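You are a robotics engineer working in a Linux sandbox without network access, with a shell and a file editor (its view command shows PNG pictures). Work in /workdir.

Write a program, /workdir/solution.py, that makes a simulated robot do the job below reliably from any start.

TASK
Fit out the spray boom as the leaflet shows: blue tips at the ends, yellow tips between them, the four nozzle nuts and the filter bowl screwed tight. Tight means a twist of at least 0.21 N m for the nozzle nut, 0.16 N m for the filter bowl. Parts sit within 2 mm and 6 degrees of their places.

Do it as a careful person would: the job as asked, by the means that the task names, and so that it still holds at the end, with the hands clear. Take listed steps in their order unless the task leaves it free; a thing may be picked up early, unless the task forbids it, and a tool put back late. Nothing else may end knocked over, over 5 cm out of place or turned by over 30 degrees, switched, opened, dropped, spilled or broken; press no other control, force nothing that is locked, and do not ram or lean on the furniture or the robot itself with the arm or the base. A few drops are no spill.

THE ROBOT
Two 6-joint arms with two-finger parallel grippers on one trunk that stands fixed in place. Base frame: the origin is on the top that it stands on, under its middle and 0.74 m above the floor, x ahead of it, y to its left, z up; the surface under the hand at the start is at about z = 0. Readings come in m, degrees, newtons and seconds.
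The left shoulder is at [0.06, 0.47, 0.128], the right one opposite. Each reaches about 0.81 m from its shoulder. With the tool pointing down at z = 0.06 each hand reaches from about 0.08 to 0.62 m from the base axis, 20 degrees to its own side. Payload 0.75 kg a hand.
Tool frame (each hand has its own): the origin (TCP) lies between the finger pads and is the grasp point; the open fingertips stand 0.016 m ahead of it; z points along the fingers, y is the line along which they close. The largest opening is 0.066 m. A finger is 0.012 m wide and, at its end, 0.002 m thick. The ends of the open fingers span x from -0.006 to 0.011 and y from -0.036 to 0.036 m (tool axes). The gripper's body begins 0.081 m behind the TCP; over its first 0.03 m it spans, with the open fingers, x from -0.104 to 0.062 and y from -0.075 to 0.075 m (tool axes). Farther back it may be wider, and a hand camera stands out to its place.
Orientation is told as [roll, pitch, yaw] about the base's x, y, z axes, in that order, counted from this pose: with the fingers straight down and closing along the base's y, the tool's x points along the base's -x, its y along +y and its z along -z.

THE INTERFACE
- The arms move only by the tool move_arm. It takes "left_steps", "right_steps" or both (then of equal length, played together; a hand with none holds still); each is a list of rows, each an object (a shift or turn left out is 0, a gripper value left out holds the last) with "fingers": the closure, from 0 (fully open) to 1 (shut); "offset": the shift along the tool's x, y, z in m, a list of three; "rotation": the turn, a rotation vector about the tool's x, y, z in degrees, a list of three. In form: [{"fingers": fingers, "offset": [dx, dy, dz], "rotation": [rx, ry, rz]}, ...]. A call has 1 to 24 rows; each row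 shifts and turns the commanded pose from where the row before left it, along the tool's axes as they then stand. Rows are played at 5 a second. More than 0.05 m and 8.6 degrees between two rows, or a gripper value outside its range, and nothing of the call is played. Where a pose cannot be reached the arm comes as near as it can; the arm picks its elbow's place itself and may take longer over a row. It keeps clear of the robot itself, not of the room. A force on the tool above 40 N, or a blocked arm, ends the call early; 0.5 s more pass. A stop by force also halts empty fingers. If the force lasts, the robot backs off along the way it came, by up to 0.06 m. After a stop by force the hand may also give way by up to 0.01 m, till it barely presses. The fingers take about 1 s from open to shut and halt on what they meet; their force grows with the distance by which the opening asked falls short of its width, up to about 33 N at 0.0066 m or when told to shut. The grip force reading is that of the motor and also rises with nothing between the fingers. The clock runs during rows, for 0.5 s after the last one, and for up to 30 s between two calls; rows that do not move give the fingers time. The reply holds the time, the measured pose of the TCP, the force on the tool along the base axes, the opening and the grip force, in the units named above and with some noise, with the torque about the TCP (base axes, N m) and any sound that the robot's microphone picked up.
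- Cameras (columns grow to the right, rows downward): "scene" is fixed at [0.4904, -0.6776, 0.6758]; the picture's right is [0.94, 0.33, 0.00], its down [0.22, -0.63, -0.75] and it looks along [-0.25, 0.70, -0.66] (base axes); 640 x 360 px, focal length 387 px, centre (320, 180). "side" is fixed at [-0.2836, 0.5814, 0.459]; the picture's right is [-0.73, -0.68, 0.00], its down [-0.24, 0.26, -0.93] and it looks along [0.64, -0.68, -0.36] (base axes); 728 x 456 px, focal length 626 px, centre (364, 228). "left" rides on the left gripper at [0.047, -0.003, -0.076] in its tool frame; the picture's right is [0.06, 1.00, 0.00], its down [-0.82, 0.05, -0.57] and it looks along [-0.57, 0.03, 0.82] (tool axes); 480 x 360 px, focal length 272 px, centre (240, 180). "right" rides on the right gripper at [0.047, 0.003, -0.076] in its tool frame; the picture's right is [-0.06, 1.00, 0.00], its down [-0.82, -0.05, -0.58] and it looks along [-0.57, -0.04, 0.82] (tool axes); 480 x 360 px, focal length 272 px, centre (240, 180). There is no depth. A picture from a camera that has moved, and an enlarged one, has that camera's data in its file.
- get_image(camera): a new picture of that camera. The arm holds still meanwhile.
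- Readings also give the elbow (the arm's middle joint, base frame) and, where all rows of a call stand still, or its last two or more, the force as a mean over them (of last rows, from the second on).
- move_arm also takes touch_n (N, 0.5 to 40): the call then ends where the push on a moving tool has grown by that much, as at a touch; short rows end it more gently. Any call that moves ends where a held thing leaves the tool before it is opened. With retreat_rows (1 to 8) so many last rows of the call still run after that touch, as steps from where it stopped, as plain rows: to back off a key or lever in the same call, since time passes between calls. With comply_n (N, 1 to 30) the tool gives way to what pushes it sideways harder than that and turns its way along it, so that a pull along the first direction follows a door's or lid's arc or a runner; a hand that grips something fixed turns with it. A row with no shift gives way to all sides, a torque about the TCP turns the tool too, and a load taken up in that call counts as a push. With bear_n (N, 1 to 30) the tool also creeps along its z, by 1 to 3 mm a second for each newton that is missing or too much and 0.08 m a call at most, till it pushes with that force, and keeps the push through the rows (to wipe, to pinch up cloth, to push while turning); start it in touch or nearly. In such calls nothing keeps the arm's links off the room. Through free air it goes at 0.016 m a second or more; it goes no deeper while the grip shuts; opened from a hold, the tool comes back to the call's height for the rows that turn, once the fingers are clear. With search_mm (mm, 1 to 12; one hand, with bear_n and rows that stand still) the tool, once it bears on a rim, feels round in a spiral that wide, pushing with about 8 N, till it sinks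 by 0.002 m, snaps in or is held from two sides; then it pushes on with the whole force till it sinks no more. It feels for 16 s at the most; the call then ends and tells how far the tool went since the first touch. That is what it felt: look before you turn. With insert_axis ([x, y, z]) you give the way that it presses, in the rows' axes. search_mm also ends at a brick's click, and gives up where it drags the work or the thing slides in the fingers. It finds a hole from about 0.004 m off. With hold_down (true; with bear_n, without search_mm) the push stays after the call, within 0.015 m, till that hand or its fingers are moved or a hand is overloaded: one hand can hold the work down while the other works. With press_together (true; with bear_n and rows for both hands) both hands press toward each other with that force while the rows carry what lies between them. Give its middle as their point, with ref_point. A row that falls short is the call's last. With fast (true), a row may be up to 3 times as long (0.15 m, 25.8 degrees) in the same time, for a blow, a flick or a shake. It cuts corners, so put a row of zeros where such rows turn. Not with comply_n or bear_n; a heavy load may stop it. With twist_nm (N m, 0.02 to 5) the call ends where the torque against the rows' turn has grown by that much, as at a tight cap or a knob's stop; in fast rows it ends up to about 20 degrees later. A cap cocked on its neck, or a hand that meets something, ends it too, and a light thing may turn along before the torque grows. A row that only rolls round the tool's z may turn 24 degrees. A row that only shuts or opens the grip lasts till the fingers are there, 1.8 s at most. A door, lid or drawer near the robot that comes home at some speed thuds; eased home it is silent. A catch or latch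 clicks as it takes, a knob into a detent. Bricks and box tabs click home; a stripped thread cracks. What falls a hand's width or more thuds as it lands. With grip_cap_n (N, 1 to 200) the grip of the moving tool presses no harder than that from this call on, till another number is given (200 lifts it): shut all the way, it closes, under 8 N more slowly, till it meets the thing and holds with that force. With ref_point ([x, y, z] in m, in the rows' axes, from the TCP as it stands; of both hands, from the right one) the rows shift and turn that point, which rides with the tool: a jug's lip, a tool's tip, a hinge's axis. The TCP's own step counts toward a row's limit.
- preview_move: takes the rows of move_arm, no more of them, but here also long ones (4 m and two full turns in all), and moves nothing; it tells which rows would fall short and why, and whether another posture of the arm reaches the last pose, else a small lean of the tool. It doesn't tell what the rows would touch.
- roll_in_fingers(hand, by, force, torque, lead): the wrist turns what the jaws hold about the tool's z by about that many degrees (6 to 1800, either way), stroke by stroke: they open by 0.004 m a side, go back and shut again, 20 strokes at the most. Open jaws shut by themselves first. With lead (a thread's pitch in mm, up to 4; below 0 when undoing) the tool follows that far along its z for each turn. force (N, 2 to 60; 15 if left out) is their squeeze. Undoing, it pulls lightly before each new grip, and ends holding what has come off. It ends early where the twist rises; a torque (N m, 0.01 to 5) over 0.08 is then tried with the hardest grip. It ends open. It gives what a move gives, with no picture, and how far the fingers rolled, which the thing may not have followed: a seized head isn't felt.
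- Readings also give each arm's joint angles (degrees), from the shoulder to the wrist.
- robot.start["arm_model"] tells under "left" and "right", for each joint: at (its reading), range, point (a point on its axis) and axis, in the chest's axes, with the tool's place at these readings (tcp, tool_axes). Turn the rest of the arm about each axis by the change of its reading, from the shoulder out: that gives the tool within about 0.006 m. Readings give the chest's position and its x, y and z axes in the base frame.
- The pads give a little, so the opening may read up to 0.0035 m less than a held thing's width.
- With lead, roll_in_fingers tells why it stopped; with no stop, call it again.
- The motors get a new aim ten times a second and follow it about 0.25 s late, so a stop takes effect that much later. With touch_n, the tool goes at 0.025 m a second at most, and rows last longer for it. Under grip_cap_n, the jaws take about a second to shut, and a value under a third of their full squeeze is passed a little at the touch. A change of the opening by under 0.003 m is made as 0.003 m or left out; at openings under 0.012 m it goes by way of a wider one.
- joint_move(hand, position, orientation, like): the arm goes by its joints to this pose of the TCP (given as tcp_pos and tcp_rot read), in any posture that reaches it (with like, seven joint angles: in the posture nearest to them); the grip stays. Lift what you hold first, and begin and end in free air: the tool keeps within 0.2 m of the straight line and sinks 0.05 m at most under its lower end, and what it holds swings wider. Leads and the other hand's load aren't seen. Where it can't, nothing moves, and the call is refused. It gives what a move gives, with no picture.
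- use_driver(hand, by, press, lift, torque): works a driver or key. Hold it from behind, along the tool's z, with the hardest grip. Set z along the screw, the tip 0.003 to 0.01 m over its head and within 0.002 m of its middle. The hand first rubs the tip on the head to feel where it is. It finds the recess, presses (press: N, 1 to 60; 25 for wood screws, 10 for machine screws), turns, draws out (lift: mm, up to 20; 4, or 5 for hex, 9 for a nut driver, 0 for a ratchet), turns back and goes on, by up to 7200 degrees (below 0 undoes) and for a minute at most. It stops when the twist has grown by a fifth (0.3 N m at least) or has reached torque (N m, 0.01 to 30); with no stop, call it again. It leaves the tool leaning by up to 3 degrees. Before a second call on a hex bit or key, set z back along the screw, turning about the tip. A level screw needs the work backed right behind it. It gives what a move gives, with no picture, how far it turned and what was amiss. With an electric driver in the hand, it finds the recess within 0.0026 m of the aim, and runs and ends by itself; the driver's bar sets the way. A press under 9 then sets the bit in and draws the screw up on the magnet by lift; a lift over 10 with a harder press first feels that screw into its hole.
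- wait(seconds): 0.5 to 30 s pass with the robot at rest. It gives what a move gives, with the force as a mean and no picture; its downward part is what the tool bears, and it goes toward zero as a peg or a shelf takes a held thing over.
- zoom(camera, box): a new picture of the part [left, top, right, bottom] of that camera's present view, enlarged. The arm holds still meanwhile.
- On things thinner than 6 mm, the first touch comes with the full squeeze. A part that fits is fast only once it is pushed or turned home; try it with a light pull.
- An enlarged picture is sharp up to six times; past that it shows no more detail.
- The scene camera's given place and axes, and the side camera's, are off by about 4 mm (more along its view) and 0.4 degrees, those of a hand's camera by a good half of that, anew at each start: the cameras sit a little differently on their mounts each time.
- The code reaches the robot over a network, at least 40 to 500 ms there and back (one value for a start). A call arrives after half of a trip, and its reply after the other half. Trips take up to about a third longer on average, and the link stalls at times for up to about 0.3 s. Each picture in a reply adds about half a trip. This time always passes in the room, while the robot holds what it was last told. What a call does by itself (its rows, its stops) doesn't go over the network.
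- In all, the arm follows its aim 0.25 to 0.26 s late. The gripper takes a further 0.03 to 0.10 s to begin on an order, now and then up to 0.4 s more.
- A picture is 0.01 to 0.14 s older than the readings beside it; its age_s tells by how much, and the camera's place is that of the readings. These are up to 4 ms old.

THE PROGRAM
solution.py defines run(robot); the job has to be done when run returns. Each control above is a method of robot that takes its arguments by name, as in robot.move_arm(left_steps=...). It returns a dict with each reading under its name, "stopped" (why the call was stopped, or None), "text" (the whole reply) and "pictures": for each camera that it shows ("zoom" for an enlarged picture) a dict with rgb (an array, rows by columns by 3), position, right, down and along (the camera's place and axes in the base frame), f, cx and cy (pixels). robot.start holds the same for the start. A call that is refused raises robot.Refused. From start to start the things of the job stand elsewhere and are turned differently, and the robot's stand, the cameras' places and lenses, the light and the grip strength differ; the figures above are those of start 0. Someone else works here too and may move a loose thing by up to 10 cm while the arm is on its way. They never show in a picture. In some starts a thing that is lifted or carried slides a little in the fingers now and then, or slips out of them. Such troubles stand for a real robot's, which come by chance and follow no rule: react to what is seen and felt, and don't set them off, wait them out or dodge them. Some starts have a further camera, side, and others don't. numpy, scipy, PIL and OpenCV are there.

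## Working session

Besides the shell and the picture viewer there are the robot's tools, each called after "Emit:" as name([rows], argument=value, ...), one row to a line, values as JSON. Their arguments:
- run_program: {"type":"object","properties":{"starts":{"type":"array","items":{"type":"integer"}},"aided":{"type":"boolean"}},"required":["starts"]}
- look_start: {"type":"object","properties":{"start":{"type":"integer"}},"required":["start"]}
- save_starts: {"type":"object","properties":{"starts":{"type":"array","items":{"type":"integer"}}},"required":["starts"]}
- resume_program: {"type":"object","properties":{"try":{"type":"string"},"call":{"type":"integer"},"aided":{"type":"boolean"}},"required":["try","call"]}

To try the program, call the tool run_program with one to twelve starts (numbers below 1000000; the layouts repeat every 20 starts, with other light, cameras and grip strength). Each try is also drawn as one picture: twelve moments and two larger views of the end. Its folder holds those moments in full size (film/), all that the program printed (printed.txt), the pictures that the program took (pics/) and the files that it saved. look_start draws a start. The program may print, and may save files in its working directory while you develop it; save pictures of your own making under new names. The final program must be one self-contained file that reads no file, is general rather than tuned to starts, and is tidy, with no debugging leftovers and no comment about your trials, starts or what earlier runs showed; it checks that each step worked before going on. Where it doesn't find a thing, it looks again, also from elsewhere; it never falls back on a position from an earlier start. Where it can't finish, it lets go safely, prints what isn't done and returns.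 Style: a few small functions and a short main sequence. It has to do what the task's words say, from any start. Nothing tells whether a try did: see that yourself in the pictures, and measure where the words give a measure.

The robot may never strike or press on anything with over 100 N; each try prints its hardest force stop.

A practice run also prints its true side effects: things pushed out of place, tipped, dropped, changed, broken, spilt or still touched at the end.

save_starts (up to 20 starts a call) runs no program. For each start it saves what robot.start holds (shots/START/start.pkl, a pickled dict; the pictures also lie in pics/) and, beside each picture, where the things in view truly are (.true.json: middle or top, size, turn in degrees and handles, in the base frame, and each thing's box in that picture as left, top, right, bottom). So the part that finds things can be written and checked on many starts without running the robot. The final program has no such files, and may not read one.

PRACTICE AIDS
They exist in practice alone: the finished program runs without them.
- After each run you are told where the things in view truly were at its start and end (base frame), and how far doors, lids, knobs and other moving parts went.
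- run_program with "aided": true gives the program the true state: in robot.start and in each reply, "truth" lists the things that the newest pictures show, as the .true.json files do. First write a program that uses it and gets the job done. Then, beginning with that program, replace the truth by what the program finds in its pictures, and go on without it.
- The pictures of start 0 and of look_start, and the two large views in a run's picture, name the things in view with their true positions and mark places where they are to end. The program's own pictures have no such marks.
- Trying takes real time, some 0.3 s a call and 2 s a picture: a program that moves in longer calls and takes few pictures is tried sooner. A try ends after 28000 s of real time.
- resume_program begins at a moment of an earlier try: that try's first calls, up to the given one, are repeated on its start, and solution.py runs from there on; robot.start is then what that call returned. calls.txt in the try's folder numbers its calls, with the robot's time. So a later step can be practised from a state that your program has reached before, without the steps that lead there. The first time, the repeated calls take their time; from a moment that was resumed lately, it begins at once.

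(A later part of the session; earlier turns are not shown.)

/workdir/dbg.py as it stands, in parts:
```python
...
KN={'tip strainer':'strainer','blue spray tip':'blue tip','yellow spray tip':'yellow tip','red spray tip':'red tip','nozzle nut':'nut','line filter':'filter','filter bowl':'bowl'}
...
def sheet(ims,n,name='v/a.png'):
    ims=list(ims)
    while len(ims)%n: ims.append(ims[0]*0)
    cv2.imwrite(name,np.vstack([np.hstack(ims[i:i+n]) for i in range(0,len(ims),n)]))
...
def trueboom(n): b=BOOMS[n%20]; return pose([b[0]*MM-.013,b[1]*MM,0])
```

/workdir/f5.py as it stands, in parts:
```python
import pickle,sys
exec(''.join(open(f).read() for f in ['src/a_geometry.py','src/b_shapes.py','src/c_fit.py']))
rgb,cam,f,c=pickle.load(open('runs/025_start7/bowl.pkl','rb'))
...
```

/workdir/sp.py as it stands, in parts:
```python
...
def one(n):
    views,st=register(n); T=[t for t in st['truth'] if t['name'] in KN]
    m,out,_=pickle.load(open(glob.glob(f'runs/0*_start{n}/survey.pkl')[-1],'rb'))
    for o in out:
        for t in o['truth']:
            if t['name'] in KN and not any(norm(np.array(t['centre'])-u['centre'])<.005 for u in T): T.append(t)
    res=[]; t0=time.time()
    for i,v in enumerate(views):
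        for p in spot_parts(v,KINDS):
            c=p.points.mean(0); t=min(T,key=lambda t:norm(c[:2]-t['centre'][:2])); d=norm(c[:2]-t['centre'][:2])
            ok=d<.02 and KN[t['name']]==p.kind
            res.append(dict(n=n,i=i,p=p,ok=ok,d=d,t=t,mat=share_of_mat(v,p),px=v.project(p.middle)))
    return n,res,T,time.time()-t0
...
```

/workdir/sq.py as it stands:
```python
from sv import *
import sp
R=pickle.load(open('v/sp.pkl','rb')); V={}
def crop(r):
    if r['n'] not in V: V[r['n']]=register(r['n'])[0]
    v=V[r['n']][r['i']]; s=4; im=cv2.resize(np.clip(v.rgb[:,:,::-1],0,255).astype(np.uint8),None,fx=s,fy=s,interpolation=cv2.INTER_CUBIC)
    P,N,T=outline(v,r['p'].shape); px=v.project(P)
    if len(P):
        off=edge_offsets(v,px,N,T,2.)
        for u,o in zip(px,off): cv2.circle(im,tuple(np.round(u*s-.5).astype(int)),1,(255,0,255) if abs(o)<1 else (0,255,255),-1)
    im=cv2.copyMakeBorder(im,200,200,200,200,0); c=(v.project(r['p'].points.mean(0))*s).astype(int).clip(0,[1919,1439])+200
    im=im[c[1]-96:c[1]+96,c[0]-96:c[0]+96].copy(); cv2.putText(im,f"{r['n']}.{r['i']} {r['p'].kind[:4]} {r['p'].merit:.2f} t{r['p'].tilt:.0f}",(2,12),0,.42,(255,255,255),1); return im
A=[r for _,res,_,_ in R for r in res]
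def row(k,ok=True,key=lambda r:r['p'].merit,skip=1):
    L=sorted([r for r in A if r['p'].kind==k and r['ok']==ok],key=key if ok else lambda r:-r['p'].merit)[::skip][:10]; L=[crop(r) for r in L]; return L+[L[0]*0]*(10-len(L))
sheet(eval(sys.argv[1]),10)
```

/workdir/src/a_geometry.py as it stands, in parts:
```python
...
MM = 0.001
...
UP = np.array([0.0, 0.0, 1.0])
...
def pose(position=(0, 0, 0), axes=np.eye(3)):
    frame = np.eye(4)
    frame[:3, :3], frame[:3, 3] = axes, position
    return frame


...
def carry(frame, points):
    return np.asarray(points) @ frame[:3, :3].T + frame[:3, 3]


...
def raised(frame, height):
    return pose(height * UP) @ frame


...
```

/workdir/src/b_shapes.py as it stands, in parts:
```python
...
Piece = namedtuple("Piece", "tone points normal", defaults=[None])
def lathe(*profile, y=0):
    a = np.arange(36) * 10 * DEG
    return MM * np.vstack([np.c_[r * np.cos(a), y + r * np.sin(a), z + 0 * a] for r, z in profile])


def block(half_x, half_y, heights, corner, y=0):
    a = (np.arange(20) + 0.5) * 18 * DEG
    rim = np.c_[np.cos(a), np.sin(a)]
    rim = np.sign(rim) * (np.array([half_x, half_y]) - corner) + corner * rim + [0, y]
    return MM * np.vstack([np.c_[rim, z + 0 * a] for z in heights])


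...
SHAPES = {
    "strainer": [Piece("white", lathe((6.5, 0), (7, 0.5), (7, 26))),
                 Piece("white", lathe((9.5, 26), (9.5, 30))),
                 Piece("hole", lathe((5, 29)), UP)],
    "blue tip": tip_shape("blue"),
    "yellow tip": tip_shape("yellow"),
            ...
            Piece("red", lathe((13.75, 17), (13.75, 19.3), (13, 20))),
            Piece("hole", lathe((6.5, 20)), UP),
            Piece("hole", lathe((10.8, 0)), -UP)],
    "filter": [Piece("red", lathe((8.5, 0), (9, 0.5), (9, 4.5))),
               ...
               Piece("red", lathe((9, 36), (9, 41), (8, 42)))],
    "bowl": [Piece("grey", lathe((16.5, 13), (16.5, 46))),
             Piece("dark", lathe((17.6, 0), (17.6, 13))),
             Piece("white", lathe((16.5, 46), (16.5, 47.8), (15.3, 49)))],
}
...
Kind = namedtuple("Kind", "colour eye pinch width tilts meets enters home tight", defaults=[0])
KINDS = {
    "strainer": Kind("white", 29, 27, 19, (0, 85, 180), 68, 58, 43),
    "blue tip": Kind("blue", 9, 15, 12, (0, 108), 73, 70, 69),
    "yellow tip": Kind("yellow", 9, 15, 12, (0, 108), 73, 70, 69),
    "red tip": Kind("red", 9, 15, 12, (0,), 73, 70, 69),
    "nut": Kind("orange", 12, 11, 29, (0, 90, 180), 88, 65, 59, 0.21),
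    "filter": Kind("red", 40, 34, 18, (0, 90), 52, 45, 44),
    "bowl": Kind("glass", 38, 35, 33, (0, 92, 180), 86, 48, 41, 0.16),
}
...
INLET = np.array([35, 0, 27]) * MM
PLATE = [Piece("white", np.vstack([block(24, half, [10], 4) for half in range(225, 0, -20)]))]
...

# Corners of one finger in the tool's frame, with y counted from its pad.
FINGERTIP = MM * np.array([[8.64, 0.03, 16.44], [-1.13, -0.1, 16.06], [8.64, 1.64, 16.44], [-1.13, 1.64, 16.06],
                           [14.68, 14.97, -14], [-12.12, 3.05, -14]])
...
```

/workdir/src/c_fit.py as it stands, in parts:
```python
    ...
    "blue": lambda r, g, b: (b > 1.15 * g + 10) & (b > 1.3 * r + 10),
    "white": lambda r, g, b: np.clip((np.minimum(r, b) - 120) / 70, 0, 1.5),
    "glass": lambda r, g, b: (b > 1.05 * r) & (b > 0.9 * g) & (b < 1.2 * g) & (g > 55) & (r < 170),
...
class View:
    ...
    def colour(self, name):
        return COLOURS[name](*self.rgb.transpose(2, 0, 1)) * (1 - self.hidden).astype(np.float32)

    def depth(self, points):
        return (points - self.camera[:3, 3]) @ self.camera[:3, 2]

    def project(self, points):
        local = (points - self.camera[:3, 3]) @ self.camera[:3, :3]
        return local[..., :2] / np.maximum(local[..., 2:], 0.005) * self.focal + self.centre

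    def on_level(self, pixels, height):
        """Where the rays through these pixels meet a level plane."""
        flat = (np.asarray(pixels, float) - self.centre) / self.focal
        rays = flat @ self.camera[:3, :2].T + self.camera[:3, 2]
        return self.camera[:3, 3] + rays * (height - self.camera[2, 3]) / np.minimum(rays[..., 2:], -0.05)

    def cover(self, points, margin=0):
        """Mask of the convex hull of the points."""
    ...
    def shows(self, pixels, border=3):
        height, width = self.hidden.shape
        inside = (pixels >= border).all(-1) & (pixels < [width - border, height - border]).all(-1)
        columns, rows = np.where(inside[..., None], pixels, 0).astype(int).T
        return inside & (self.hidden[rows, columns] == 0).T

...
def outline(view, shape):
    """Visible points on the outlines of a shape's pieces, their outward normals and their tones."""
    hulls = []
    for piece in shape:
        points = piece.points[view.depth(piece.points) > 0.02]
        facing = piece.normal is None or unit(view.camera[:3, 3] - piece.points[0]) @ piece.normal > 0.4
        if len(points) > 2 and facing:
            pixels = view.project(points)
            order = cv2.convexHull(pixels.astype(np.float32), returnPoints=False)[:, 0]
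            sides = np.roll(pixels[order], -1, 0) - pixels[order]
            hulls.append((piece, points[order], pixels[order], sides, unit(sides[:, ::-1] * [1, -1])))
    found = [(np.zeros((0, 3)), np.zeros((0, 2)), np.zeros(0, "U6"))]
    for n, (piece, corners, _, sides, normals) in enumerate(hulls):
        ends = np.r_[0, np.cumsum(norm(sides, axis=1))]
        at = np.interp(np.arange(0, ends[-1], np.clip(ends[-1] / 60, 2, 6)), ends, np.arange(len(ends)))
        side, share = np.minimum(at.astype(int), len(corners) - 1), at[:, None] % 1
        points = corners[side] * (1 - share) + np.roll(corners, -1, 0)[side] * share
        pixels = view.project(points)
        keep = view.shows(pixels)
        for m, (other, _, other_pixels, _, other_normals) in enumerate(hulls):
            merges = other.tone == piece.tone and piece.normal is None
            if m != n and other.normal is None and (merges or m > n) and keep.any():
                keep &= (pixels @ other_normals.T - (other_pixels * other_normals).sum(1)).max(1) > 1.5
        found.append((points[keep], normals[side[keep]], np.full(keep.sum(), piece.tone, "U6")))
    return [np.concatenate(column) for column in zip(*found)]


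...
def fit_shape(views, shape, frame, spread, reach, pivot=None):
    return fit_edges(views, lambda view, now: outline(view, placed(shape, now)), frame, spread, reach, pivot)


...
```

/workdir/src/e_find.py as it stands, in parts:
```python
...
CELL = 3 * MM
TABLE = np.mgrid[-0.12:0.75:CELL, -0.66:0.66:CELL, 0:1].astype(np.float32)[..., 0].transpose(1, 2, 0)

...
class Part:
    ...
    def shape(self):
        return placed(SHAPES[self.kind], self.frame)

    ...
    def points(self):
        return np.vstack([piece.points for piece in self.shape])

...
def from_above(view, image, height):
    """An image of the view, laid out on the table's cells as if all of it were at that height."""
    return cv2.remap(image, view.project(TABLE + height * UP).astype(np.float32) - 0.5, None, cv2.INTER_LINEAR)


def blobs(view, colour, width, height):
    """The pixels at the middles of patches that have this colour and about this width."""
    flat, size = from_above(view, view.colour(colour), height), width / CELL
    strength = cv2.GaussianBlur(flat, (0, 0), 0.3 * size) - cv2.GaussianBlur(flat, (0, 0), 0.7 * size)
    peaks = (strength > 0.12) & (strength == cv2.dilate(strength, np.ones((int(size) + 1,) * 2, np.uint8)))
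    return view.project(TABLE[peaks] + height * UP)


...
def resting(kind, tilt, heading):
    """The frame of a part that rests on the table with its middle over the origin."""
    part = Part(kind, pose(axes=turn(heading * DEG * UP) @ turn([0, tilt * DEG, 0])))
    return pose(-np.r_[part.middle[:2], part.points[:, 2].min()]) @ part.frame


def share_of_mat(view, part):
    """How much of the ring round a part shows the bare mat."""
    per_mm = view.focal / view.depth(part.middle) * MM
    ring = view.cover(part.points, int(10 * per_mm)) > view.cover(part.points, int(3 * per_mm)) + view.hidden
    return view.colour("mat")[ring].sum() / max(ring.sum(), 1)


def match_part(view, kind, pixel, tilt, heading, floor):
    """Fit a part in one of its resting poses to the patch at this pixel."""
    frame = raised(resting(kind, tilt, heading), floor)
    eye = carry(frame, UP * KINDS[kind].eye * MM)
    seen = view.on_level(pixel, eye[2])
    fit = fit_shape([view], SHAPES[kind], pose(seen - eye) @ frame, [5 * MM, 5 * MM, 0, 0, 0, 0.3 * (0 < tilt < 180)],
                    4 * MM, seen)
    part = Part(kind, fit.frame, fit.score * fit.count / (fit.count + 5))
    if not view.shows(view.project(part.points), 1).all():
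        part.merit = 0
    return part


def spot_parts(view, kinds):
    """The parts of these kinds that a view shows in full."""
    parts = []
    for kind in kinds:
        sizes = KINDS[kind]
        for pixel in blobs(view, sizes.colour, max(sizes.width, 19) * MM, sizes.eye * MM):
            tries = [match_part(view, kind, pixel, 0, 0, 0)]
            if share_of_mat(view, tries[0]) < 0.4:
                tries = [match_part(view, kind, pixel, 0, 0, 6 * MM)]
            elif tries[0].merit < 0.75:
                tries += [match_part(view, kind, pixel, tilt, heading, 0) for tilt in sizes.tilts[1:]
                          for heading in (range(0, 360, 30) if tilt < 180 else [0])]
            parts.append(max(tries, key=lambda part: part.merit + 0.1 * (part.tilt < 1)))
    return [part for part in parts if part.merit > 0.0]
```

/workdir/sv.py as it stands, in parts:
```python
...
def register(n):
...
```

View /workdir/v/a.png

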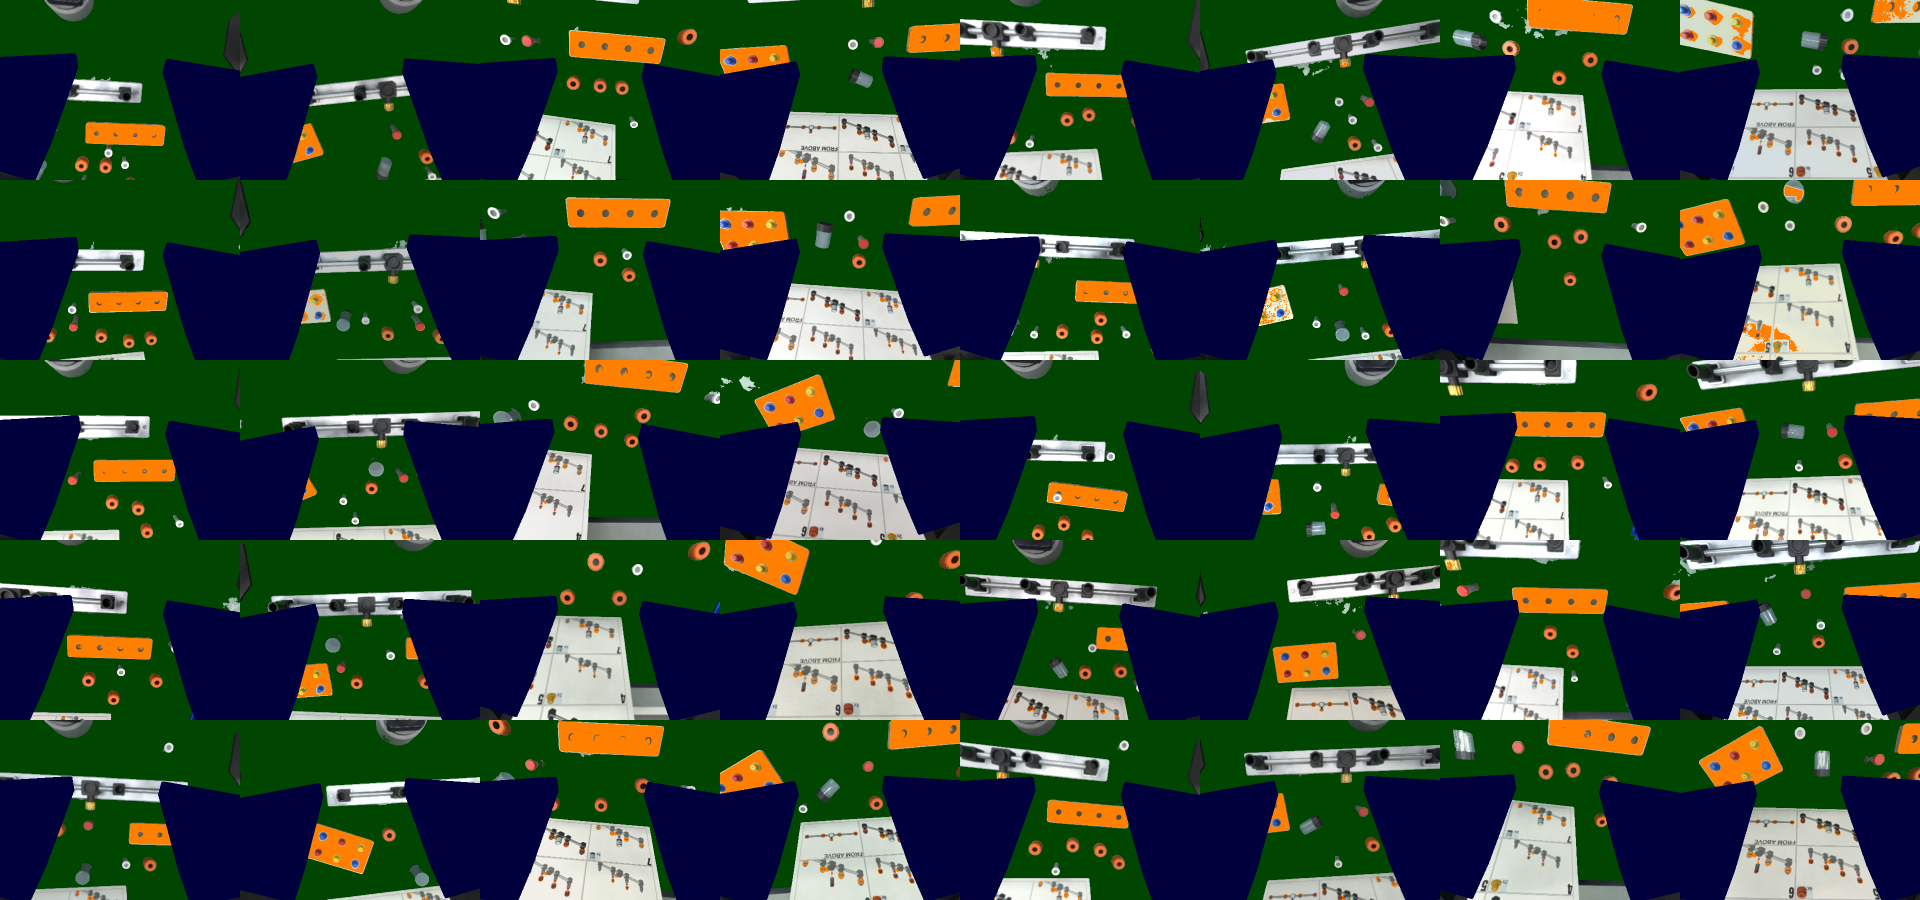

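View /workdir/shots/0/pics/000_side.png

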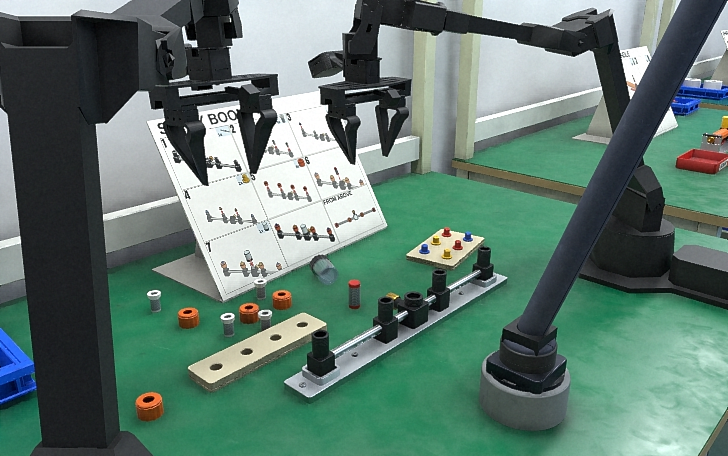

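```bash
cd /workdir && python3 - <<'E'
s=open('src/e_find.py').read()
i=s.index('def share_of_mat')
s=s[:i]+'''def share_of_mat(view, part):
    """How much of the ring round a part shows the bare mat."""
    per_mm = view.focal / view.depth(part.middle) * MM
    ring = view.cover(part.points, int(12 * per_mm)) > view.cover(part.points, int(3 * per_mm)) + view.hidden
    return view.colour("mat")[ring].sum() / max(ring.sum(), 1)


def match_part(view, kind, pixel, tilt, heading, floor):
    """Fit a part in one of its resting poses to the patch at this pixel."""
    frame = raised(resting(kind, tilt, heading), floor)
    eye = carry(frame, UP * KINDS[kind].eye * MM)
    seen = view.on_level(pixel, eye[2])
    spread = [5 * MM, 5 * MM, 3 * MM, 0, 0, 0.3 * (0 < tilt < 180)]
    fit = fit_shape([view], SHAPES[kind], pose(seen - eye) @ frame, spread, 0.25 * KINDS[kind].width * MM, seen)
    return Part(kind, fit.frame, fit.score * fit.count / (fit.count + 5))


def spot_part(view, kind, pixel):
    """The pose that best explains the patch at this pixel as a part of this kind."""
    tries = [match_part(view, kind, pixel, 0, 0, 0)]
    if share_of_mat(view, tries[0]) < 0.35:
        tries = [match_part(view, kind, pixel, 0, 0, 6 * MM)]
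    if tries[0].merit < 0.75:
        tries += [match_part(view, kind, pixel, tilt, heading, 0) for tilt in KINDS[kind].tilts[1:]
                  for heading in (range(0, 360, 30) if tilt < 180 else [0])]
    best = max(tries, key=lambda part: part.merit + 0.1 * (part.tilt < 1))
    whole = all(view.shows(view.project(part.points), 1).all() for part in (tries[0], best))
    return best if whole else None


def cell_of(points):
    index = np.round((points[..., :2] - TABLE[0, 0, :2]) / CELL).astype(int)
    return np.clip(index[..., 0], 0, TABLE.shape[0] - 1), np.clip(index[..., 1], 0, TABLE.shape[1] - 1)


def ground_heights(views):
    """Heights over the table's cells. What covers the mat is a board if it is narrow;
    if it is wide, it is taken to rise away from the robot as the leaflet does."""
    bare = np.max([from_above(view, view.colour("mat"), 0) for view in views], axis=0) > 0.5
    wide = cv2.morphologyEx(np.uint8(~bare), cv2.MORPH_OPEN, np.ones((51, 51), np.uint8))
    run = np.cumsum(wide, axis=0)
    run -= np.maximum.accumulate(run * (wide == 0), axis=0)
    return np.where(wide, np.clip(1.4 * CELL * run, 0.05, 0.27), 12 * MM * ~bare)


def spot_parts(view, boom, ground):
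    """The loose parts that a view shows in full."""
    on_boom = sum(view.cover(carry(boom, points)) for points in BOOM_ROOM)
    parts = []
    for kind, sizes in KINDS.items():
        for pixel in blobs(view, sizes.colour, max(sizes.width, 19) * MM, sizes.eye * MM):
            off_ground = ground[cell_of(view.on_level(pixel, sizes.eye * MM))] > 0.02
            if view.shows(pixel) and not on_boom[int(pixel[1]), int(pixel[0])] and not off_ground:
                parts.append(spot_part(view, kind, pixel))
    return [part for part in parts if part and part.merit > 0.0]
'''
open('src/e_find.py','w').write(s)
s=open('src/b_shapes.py').read()
s=s.replace('''
# Corners of one''','''BOOM_ROOM = [block(18, 198, [10, 88], 10), block(15, 15, [12, 42], 5) + [INLET[0], 0, 0]]

# Corners of one''').replace('Kind("glass", 38','Kind("glass", 33')
open('src/b_shapes.py','w').write(s)
s=open('sp.py').read()
s=s.replace("res=[]; t0=time.time()","res=[]; t0=time.time(); G=ground_heights(views)").replace("spot_parts(v,KINDS)","spot_parts(v,trueboom(n),G)")
open('sp.py','w').write(s)
E
cat > t4.py <<'E'
from sv import *
ims=[]
for n in range(100,120):
    views,st=register(n); G=ground_heights(views)
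    im=cv2.applyColorMap(np.uint8(np.sqrt(G/.27)*255),cv2.COLORMAP_VIRIDIS)
    for t in st['truth']:
        if t['name'] in KN:
            i,j=cell_of(np.array(t['centre'])); cv2.circle(im,(int(j),int(i)),2,(0,0,255),-1)
    im=im[::-1,::-1].copy(); cv2.putText(im,str(n),(4,14),0,.5,(0,0,255),1); ims.append(im)
sheet(ims,4)
E
time python3 t4.py
```

```text
real	0m14.821s
user	0m14.532s
sys	0m0.193s
```

View /workdir/v/a.png

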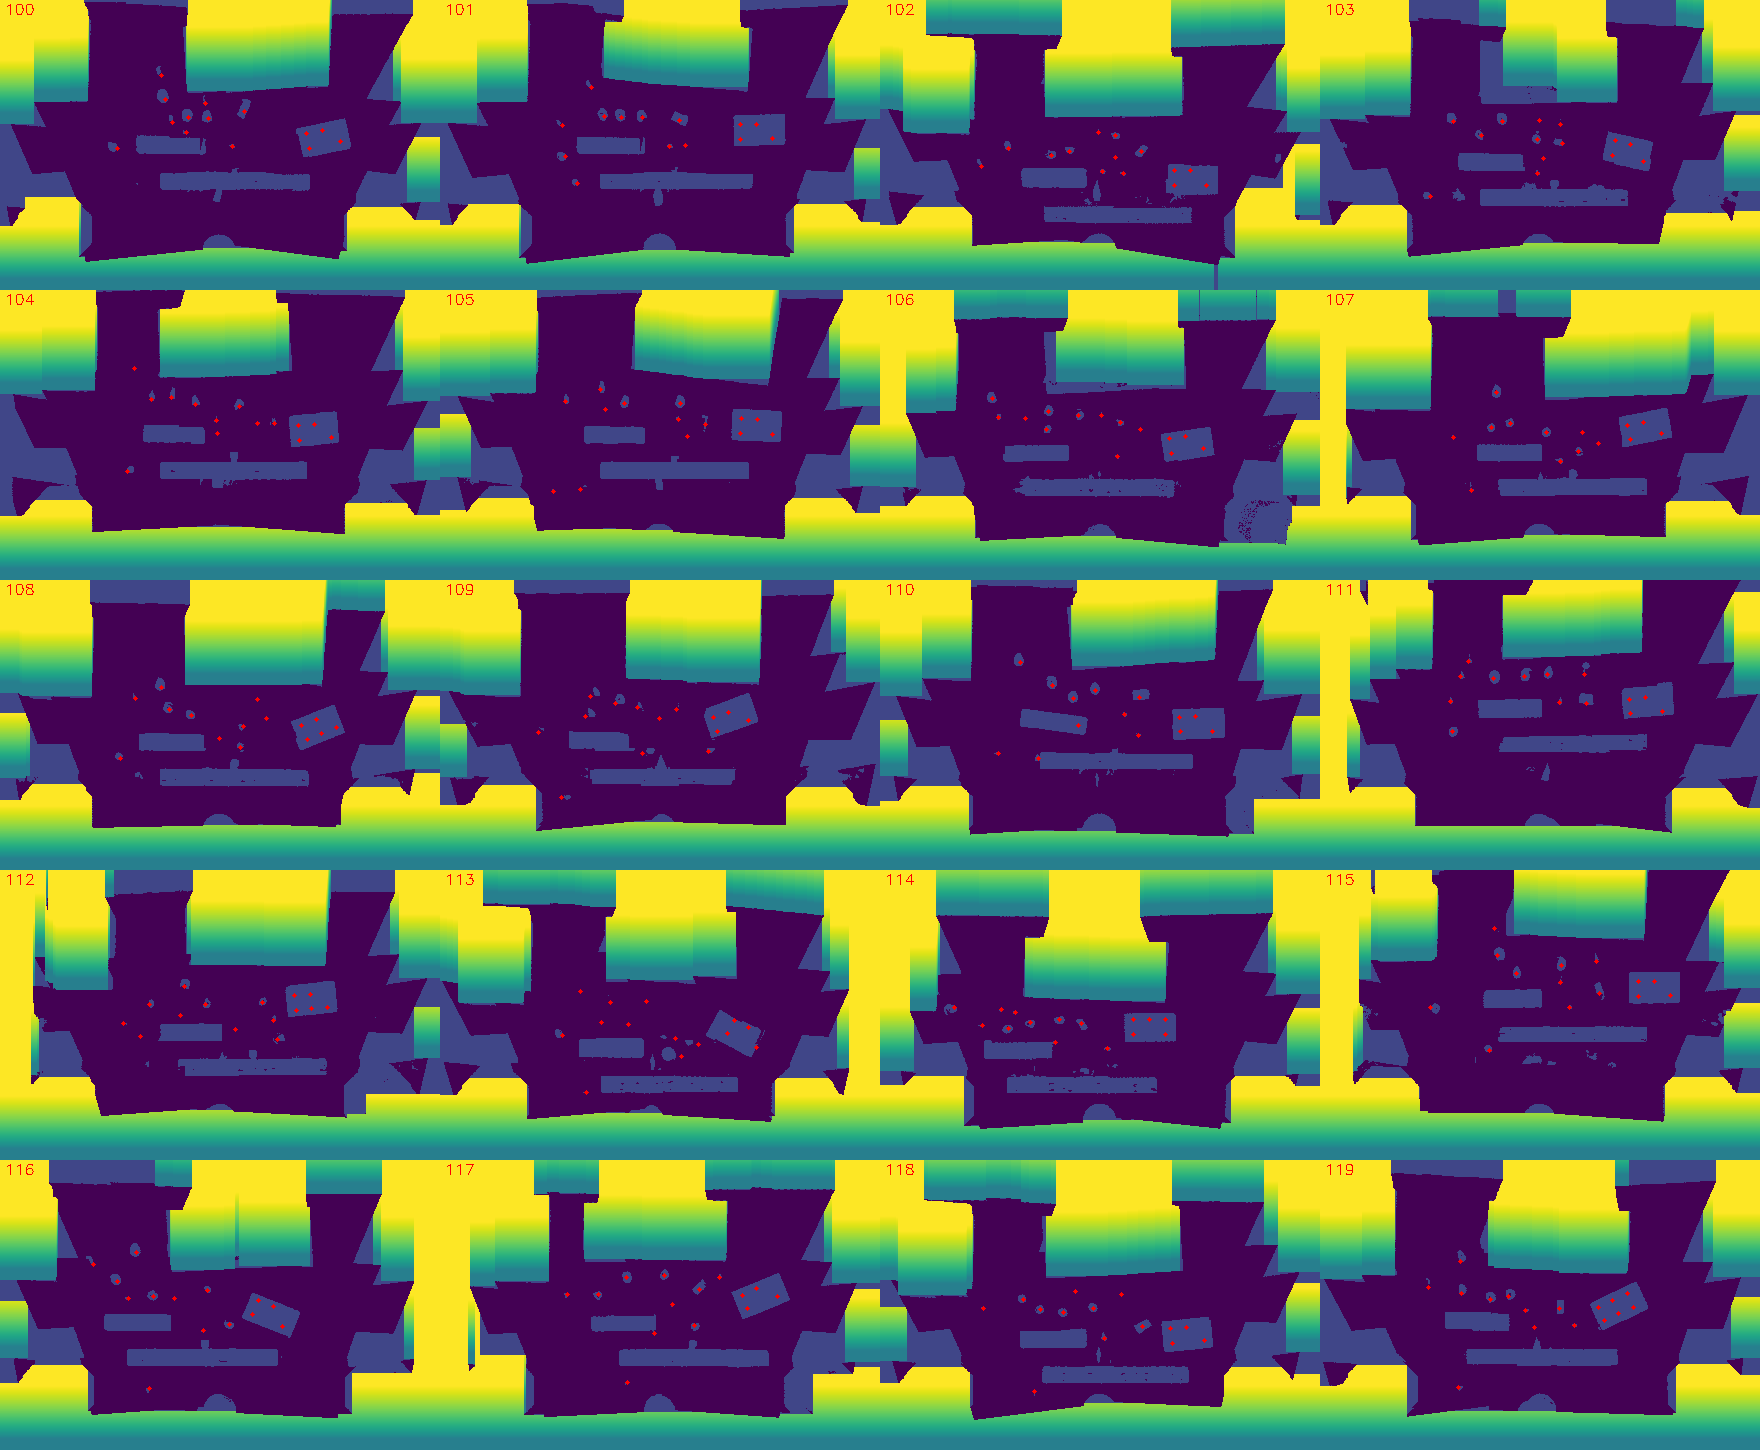

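```bash
cd /workdir && python3 - <<'E'
s=open('src/e_find.py').read()
s=s.replace("np.mgrid[-0.12:0.75","np.mgrid[-0.03:0.75")
s=s.replace('''    bare = np.max([from_above(view, view.colour("mat"), 0) for view in views], axis=0) > 0.5
''','''    bare = np.max([cv2.blur(from_above(view, view.colour("mat"), 0), (5, 5)) for view in views], axis=0) > 0.6
''')
open('src/e_find.py','w').write(s)
E
time python3 sp.py "range(100,120)"
```

```text
strainer true 168 [0.14 0.68 0.79 0.85] best per part [0.   0.   0.39 0.72] err [ 3.86 14.65 19.56] wrong tilt 4
    false 1543 [(0.87, 1.0), (0.84, 1.0), (0.8, 1.0), (0.58, 0.8), (0.55, 0.7), (0.54, 1.0), (0.54, 0.5), (0.53, 0.5), (0.53, 0.2), (0.53, 0.6)]
blue tip true 105 [0.53 0.65 0.72 0.76] best per part [0.   0.   0.53 0.66] err [ 5.48 12.35 15.25] wrong tilt 7
    false 25 [(0.79, 0.0), (0.73, 0.0), (0.64, 0.0), (0.6, 0.0), (0.49, 0.1), (0.45, 0.5), (0.44, 0.5), (0.42, 0.3), (0.4, 0.5), (0.36, 0.5)]
yellow tip true 107 [0.36 0.46 0.66 0.76] best per part [0.   0.   0.39 0.47] err [ 5.02 11.84 13.98] wrong tilt 6
    false 8 [(0.74, 0.5), (0.72, 0.0), (0.69, 0.0), (0.56, 0.0), (0.52, 0.0), (0.5, 0.0), (0.49, 0.0), (0.05, 0.7)]
red tip true 94 [0.34 0.44 0.57 0.7 ] best per part [0.   0.   0.41 0.47] err [ 5.94 12.17 14.66] wrong tilt 0
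    false 49 [(0.71, 0.9), (0.7, 0.9), (0.7, 0.9), (0.68, 0.9), (0.67, 1.0), (0.67, 0.9), (0.67, 0.9), (0.67, 0.9), (0.67, 1.0), (0.66, 0.9)]
nut true 196 [0.4  0.52 0.61 0.68] best per part [0.51 0.57 0.58 0.58] err [ 4.65 15.53 19.27] wrong tilt 15
    false 2 [(0.88, 1.0), (0.88, 1.0)]
filter true 40 [0.44 0.46 0.49 0.62] best per part [0.   0.   0.44 0.46] err [ 1.43  8.81 16.  ] wrong tilt 0
    false 88 [(0.76, 0.0), (0.72, 0.0), (0.71, 0.0), (0.67, 0.0), (0.63, 0.0), (0.61, 0.0), (0.59, 0.0), (0.59, 0.0), (0.56, 0.0), (0.53, 1.0)]
bowl true 38 [0.09 0.28 0.62 0.73] best per part [0.   0.43 0.44 0.45] err [ 5.36 10.77 11.85] wrong tilt 2
    false 260 [(0.72, 1.0), (0.41, 0.5), (0.4, 0.5), (0.3, 0.9), (0.26, 0.8), (0.26, 0.2), (0.26, 0.4), (0.25, 0.9), (0.24, 0.4), (0.22, 1.0)]
[20, 18, 15, 24, 20, 18, 21, 18, 21, 21, 24, 20, 22, 21, 23, 22, 23, 20, 14, 21]
real	3m35.194s
user	6m11.723s
sys	0m3.141s
```

```bash
cd /workdir && python3 sq.py "row('bowl')+row('bowl',False)+row('filter',skip=3)+row('yellow tip',skip=2)+row('nut',skip=3)+row('strainer')+row('strainer',False,)"
```

```text
(no output)
```

View /workdir/v/a.png

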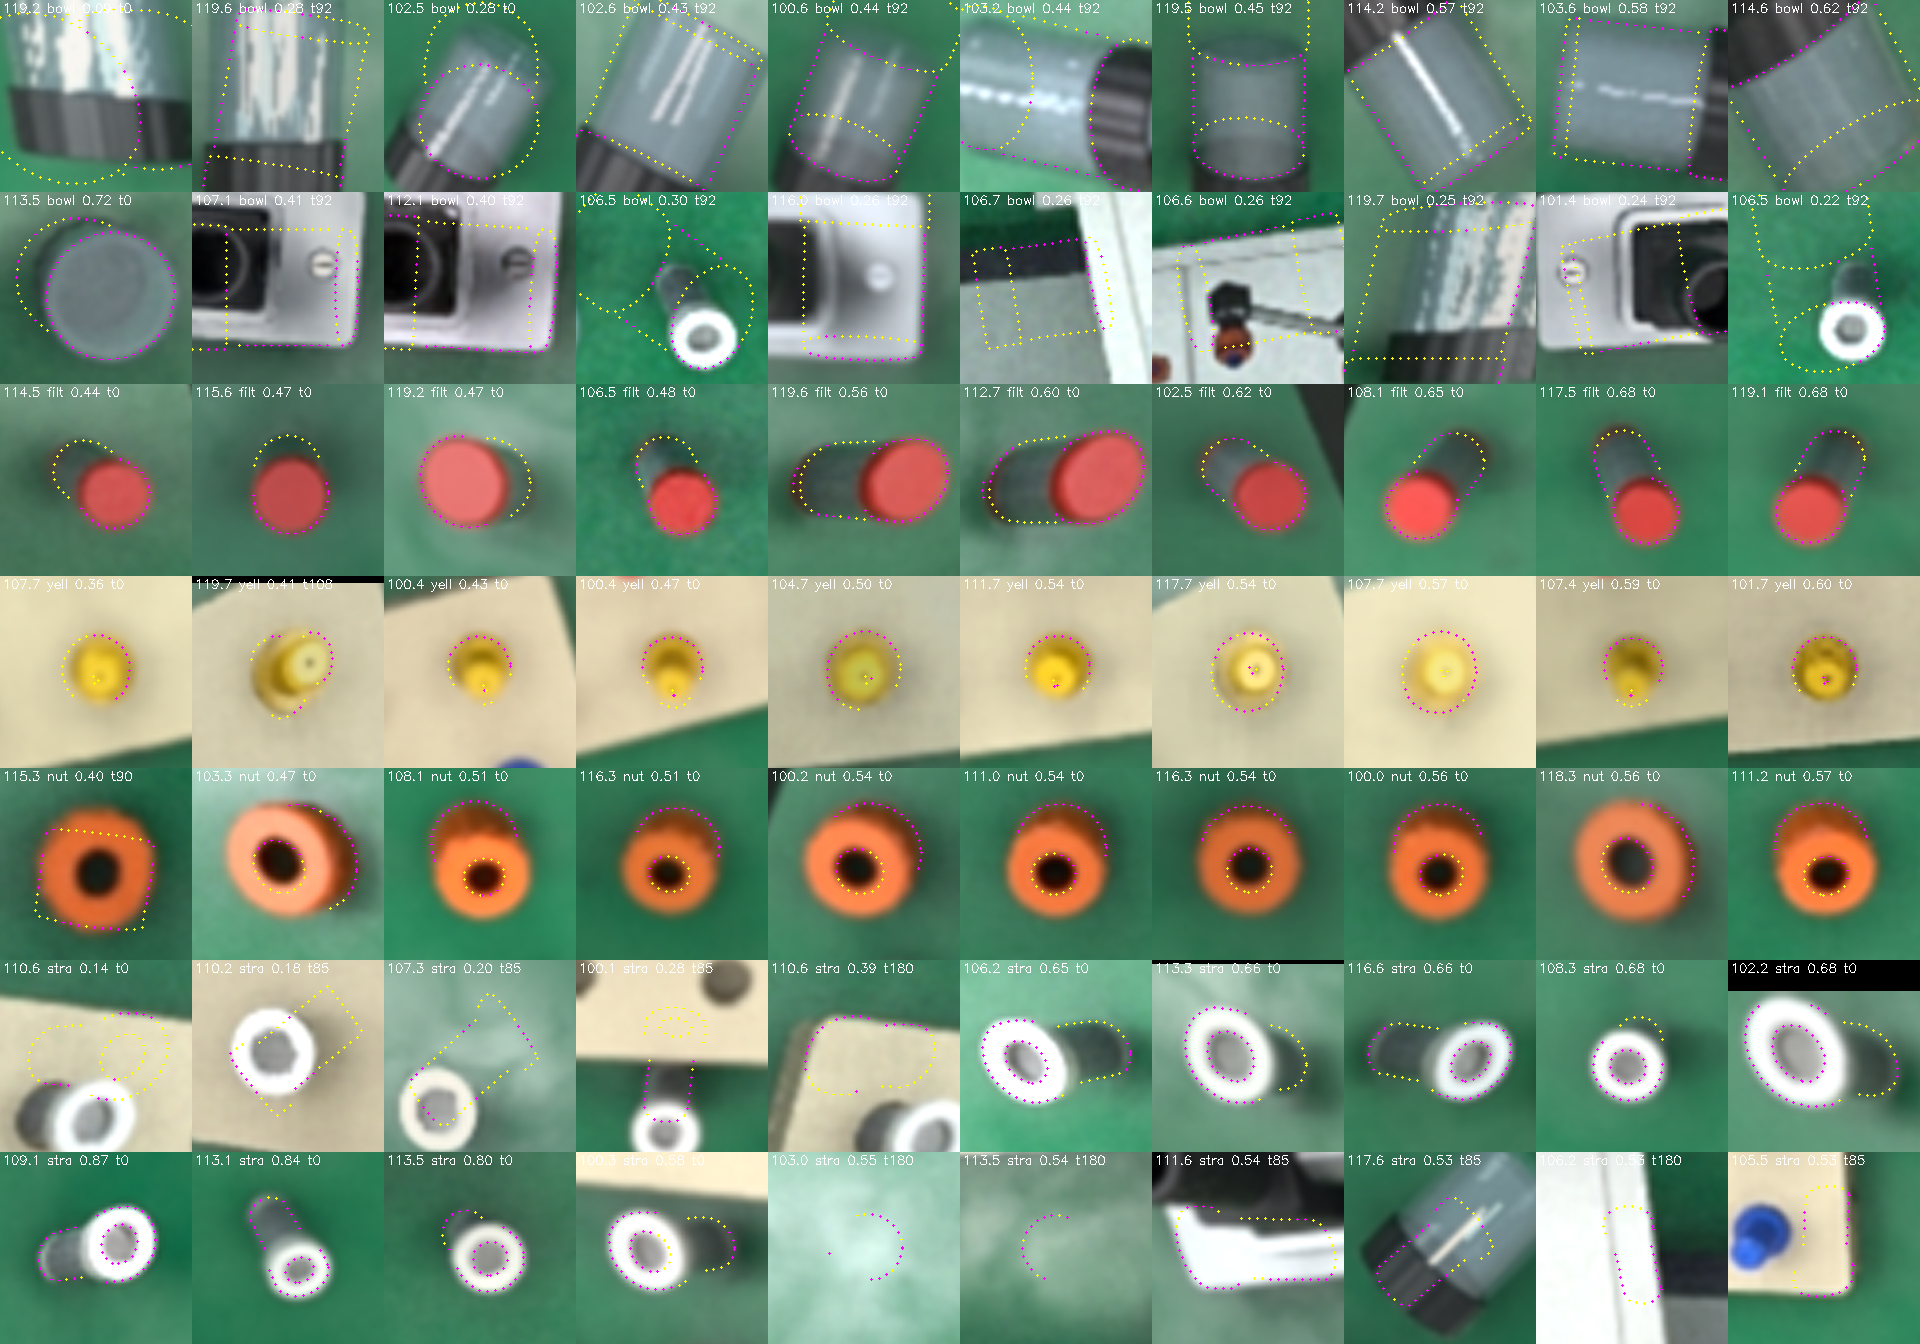

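```bash
cd /workdir && python3 - <<'E'
s=open('src/c_fit.py').read()
s=s.replace(".sum(1)).max(1) > 1.5\n",".sum(1)).max(1) > 1.5 * (m > n)\n")
s=s.replace('''"white": lambda r, g, b: np.clip((np.minimum(r, b) - 120) / 70, 0, 1.5),''','''"white": lambda r, g, b: (b > 0.88 * r) & (r > 0.88 * g) & (b > 140),''')
open('src/c_fit.py','w').write(s)
s=open('src/b_shapes.py').read()
s=s.replace('''    "bowl": [Piece("grey", lathe((16.5, 13), (16.5, 46))),
             Piece("dark", lathe((17.6, 0), (17.6, 13))),
             Piece("white", lathe((16.5, 46), (16.5, 47.8), (15.3, 49)))],''','''    "bowl": [Piece("dark", lathe((17.6, 0), (17.6, 13))),
             Piece("grey", lathe((16.5, 13), (16.5, 47.8), (15.3, 49))),
             Piece("white", lathe((15.9, 48.5)), UP)],''')
s=s.replace('''Piece("hole", lathe((6.5, 20)), UP)''','''Piece("dark", lathe((6.5, 20)), UP)''').replace('''Piece("hole", lathe((10.8, 0)), -UP)''','''Piece("dark", lathe((10.8, 0)), -UP)''')
s=s.replace('''"strainer": [Piece("white", lathe((6.5, 0)''','''"strainer": [Piece("grey", lathe((6.5, 0)''')
s=s.replace('Kind("glass", 33','Kind("glass", 30')
s=s.replace("block(15, 15, [12, 42], 5) + [INLET[0], 0, 0]]","block(15, 15, [12, 42], 5) + [INLET[0], 0, 0], PLATE[0].points]")
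open('src/b_shapes.py','w').write(s)
s=open('src/e_find.py').read()
s=s.replace('''    tries = [match_part(view, kind, pixel, 0, 0, 0)]
    if share_of_mat(view, tries[0]) < 0.35:
        tries = [match_part(view, kind, pixel, 0, 0, 6 * MM)]
    if tries[0].merit < 0.75:
        tries += [match_part(view, kind, pixel, tilt, heading, 0) for tilt in KINDS[kind].tilts[1:]
                  for heading in (range(0, 360, 30) if tilt < 180 else [0])]
    best = max(tries, key=lambda part: part.merit + 0.1 * (part.tilt < 1))''','''    tries = [match_part(view, kind, pixel, 0, 0, 0)]
    on_board = share_of_mat(view, tries[0]) < 0.35
    if on_board:
        tries = [match_part(view, kind, pixel, 0, 0, 6 * MM)]
    if tries[0].merit < 0.7:
        tries += [match_part(view, kind, pixel, tilt, heading, 10 * MM * on_board) for tilt in KINDS[kind].tilts[1:]
                  for heading in (range(0, 360, 30) if tilt < 180 else [0])]
    best = max(tries, key=lambda part: part.merit + (0.25 if on_board else 0.1) * (part.tilt < 1))''')
s=s.replace("0.25 * KINDS[kind].width * MM","0.3 * KINDS[kind].width * MM")
open('src/e_find.py','w').write(s)
s=open('sp.py').read()
s=s.replace("ok=d<.02 and","ok=d<.027 and")
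open('sp.py','w').write(s)
E
time python3 sp.py "range(100,120)"; python3 sq.py "row('bowl')+row('bowl',skip=3)+row('bowl',False)+row('blue tip',False)+row('nut',skip=3)+row('strainer')+row('strainer',False,)"
```

```text
strainer true 169 [0.54 0.75 0.84 0.89] best per part [0.   0.   0.75 0.78] err [ 3.68 14.58 21.53] wrong tilt 0
    false 816 [(0.83, 1.0), (0.4, 0.5), (0.4, 0.4), (0.4, 0.4), (0.39, 0.4), (0.38, 0.4), (0.35, 0.4), (0.35, 0.5), (0.35, 0.5), (0.35, 0.5)]
blue tip true 105 [0.53 0.65 0.74 0.78] best per part [0.   0.   0.53 0.72] err [ 5.16 12.32 15.25] wrong tilt 0
    false 25 [(0.8, 0.0), (0.75, 0.0), (0.66, 0.0), (0.6, 0.0), (0.42, 0.5), (0.41, 0.5), (0.38, 0.5), (0.37, 0.1), (0.35, 0.5), (0.35, 0.5)]
yellow tip true 108 [0.04 0.43 0.69 0.81] best per part [0.   0.04 0.39 0.5 ] err [ 4.99 12.25 22.19] wrong tilt 0
    false 8 [(0.85, 0.0), (0.69, 0.0), (0.62, 0.0), (0.58, 0.5), (0.55, 0.0), (0.43, 0.0), (0.43, 0.0), (0.21, 0.7)]
red tip true 94 [0.34 0.45 0.61 0.74] best per part [0.   0.   0.41 0.45] err [ 5.95 12.17 14.61] wrong tilt 0
    false 50 [(0.73, 0.9), (0.73, 1.0), (0.72, 0.9), (0.7, 0.9), (0.7, 0.9), (0.69, 0.8), (0.69, 0.9), (0.69, 0.9), (0.69, 0.9), (0.67, 1.0)]
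nut true 198 [0.45 0.72 0.79 0.9 ] best per part [0.75 0.76 0.76 0.76] err [ 4.36 15.41 26.6 ] wrong tilt 0
    false 0 []
filter true 41 [0.46 0.48 0.51 0.63] best per part [0.   0.47 0.5  0.51] err [ 1.47 10.02 26.96] wrong tilt 0
    false 98 [(0.49, 0.0), (0.49, 0.0), (0.49, 0.0), (0.49, 0.0), (0.47, 0.0), (0.45, 0.0), (0.45, 0.0), (0.41, 0.0), (0.4, 0.0), (0.38, 0.0)]
bowl true 37 [0.11 0.44 0.58 0.69] best per part [0.   0.56 0.6  0.6 ] err [ 3.82 12.19 16.5 ] wrong tilt 2
    false 252 [(0.52, 1.0), (0.3, 0.3), (0.28, 0.8), (0.24, 0.4), (0.24, 1.0), (0.23, 1.0), (0.23, 0.9), (0.23, 0.4), (0.22, 0.4), (0.22, 0.4)]
[12, 12, 12, 17, 15, 10, 16, 11, 12, 14, 12, 8, 12, 11, 11, 11, 13, 12, 10, 12]
real	2m11.300s
user	3m55.027s
sys	0m2.872s
```

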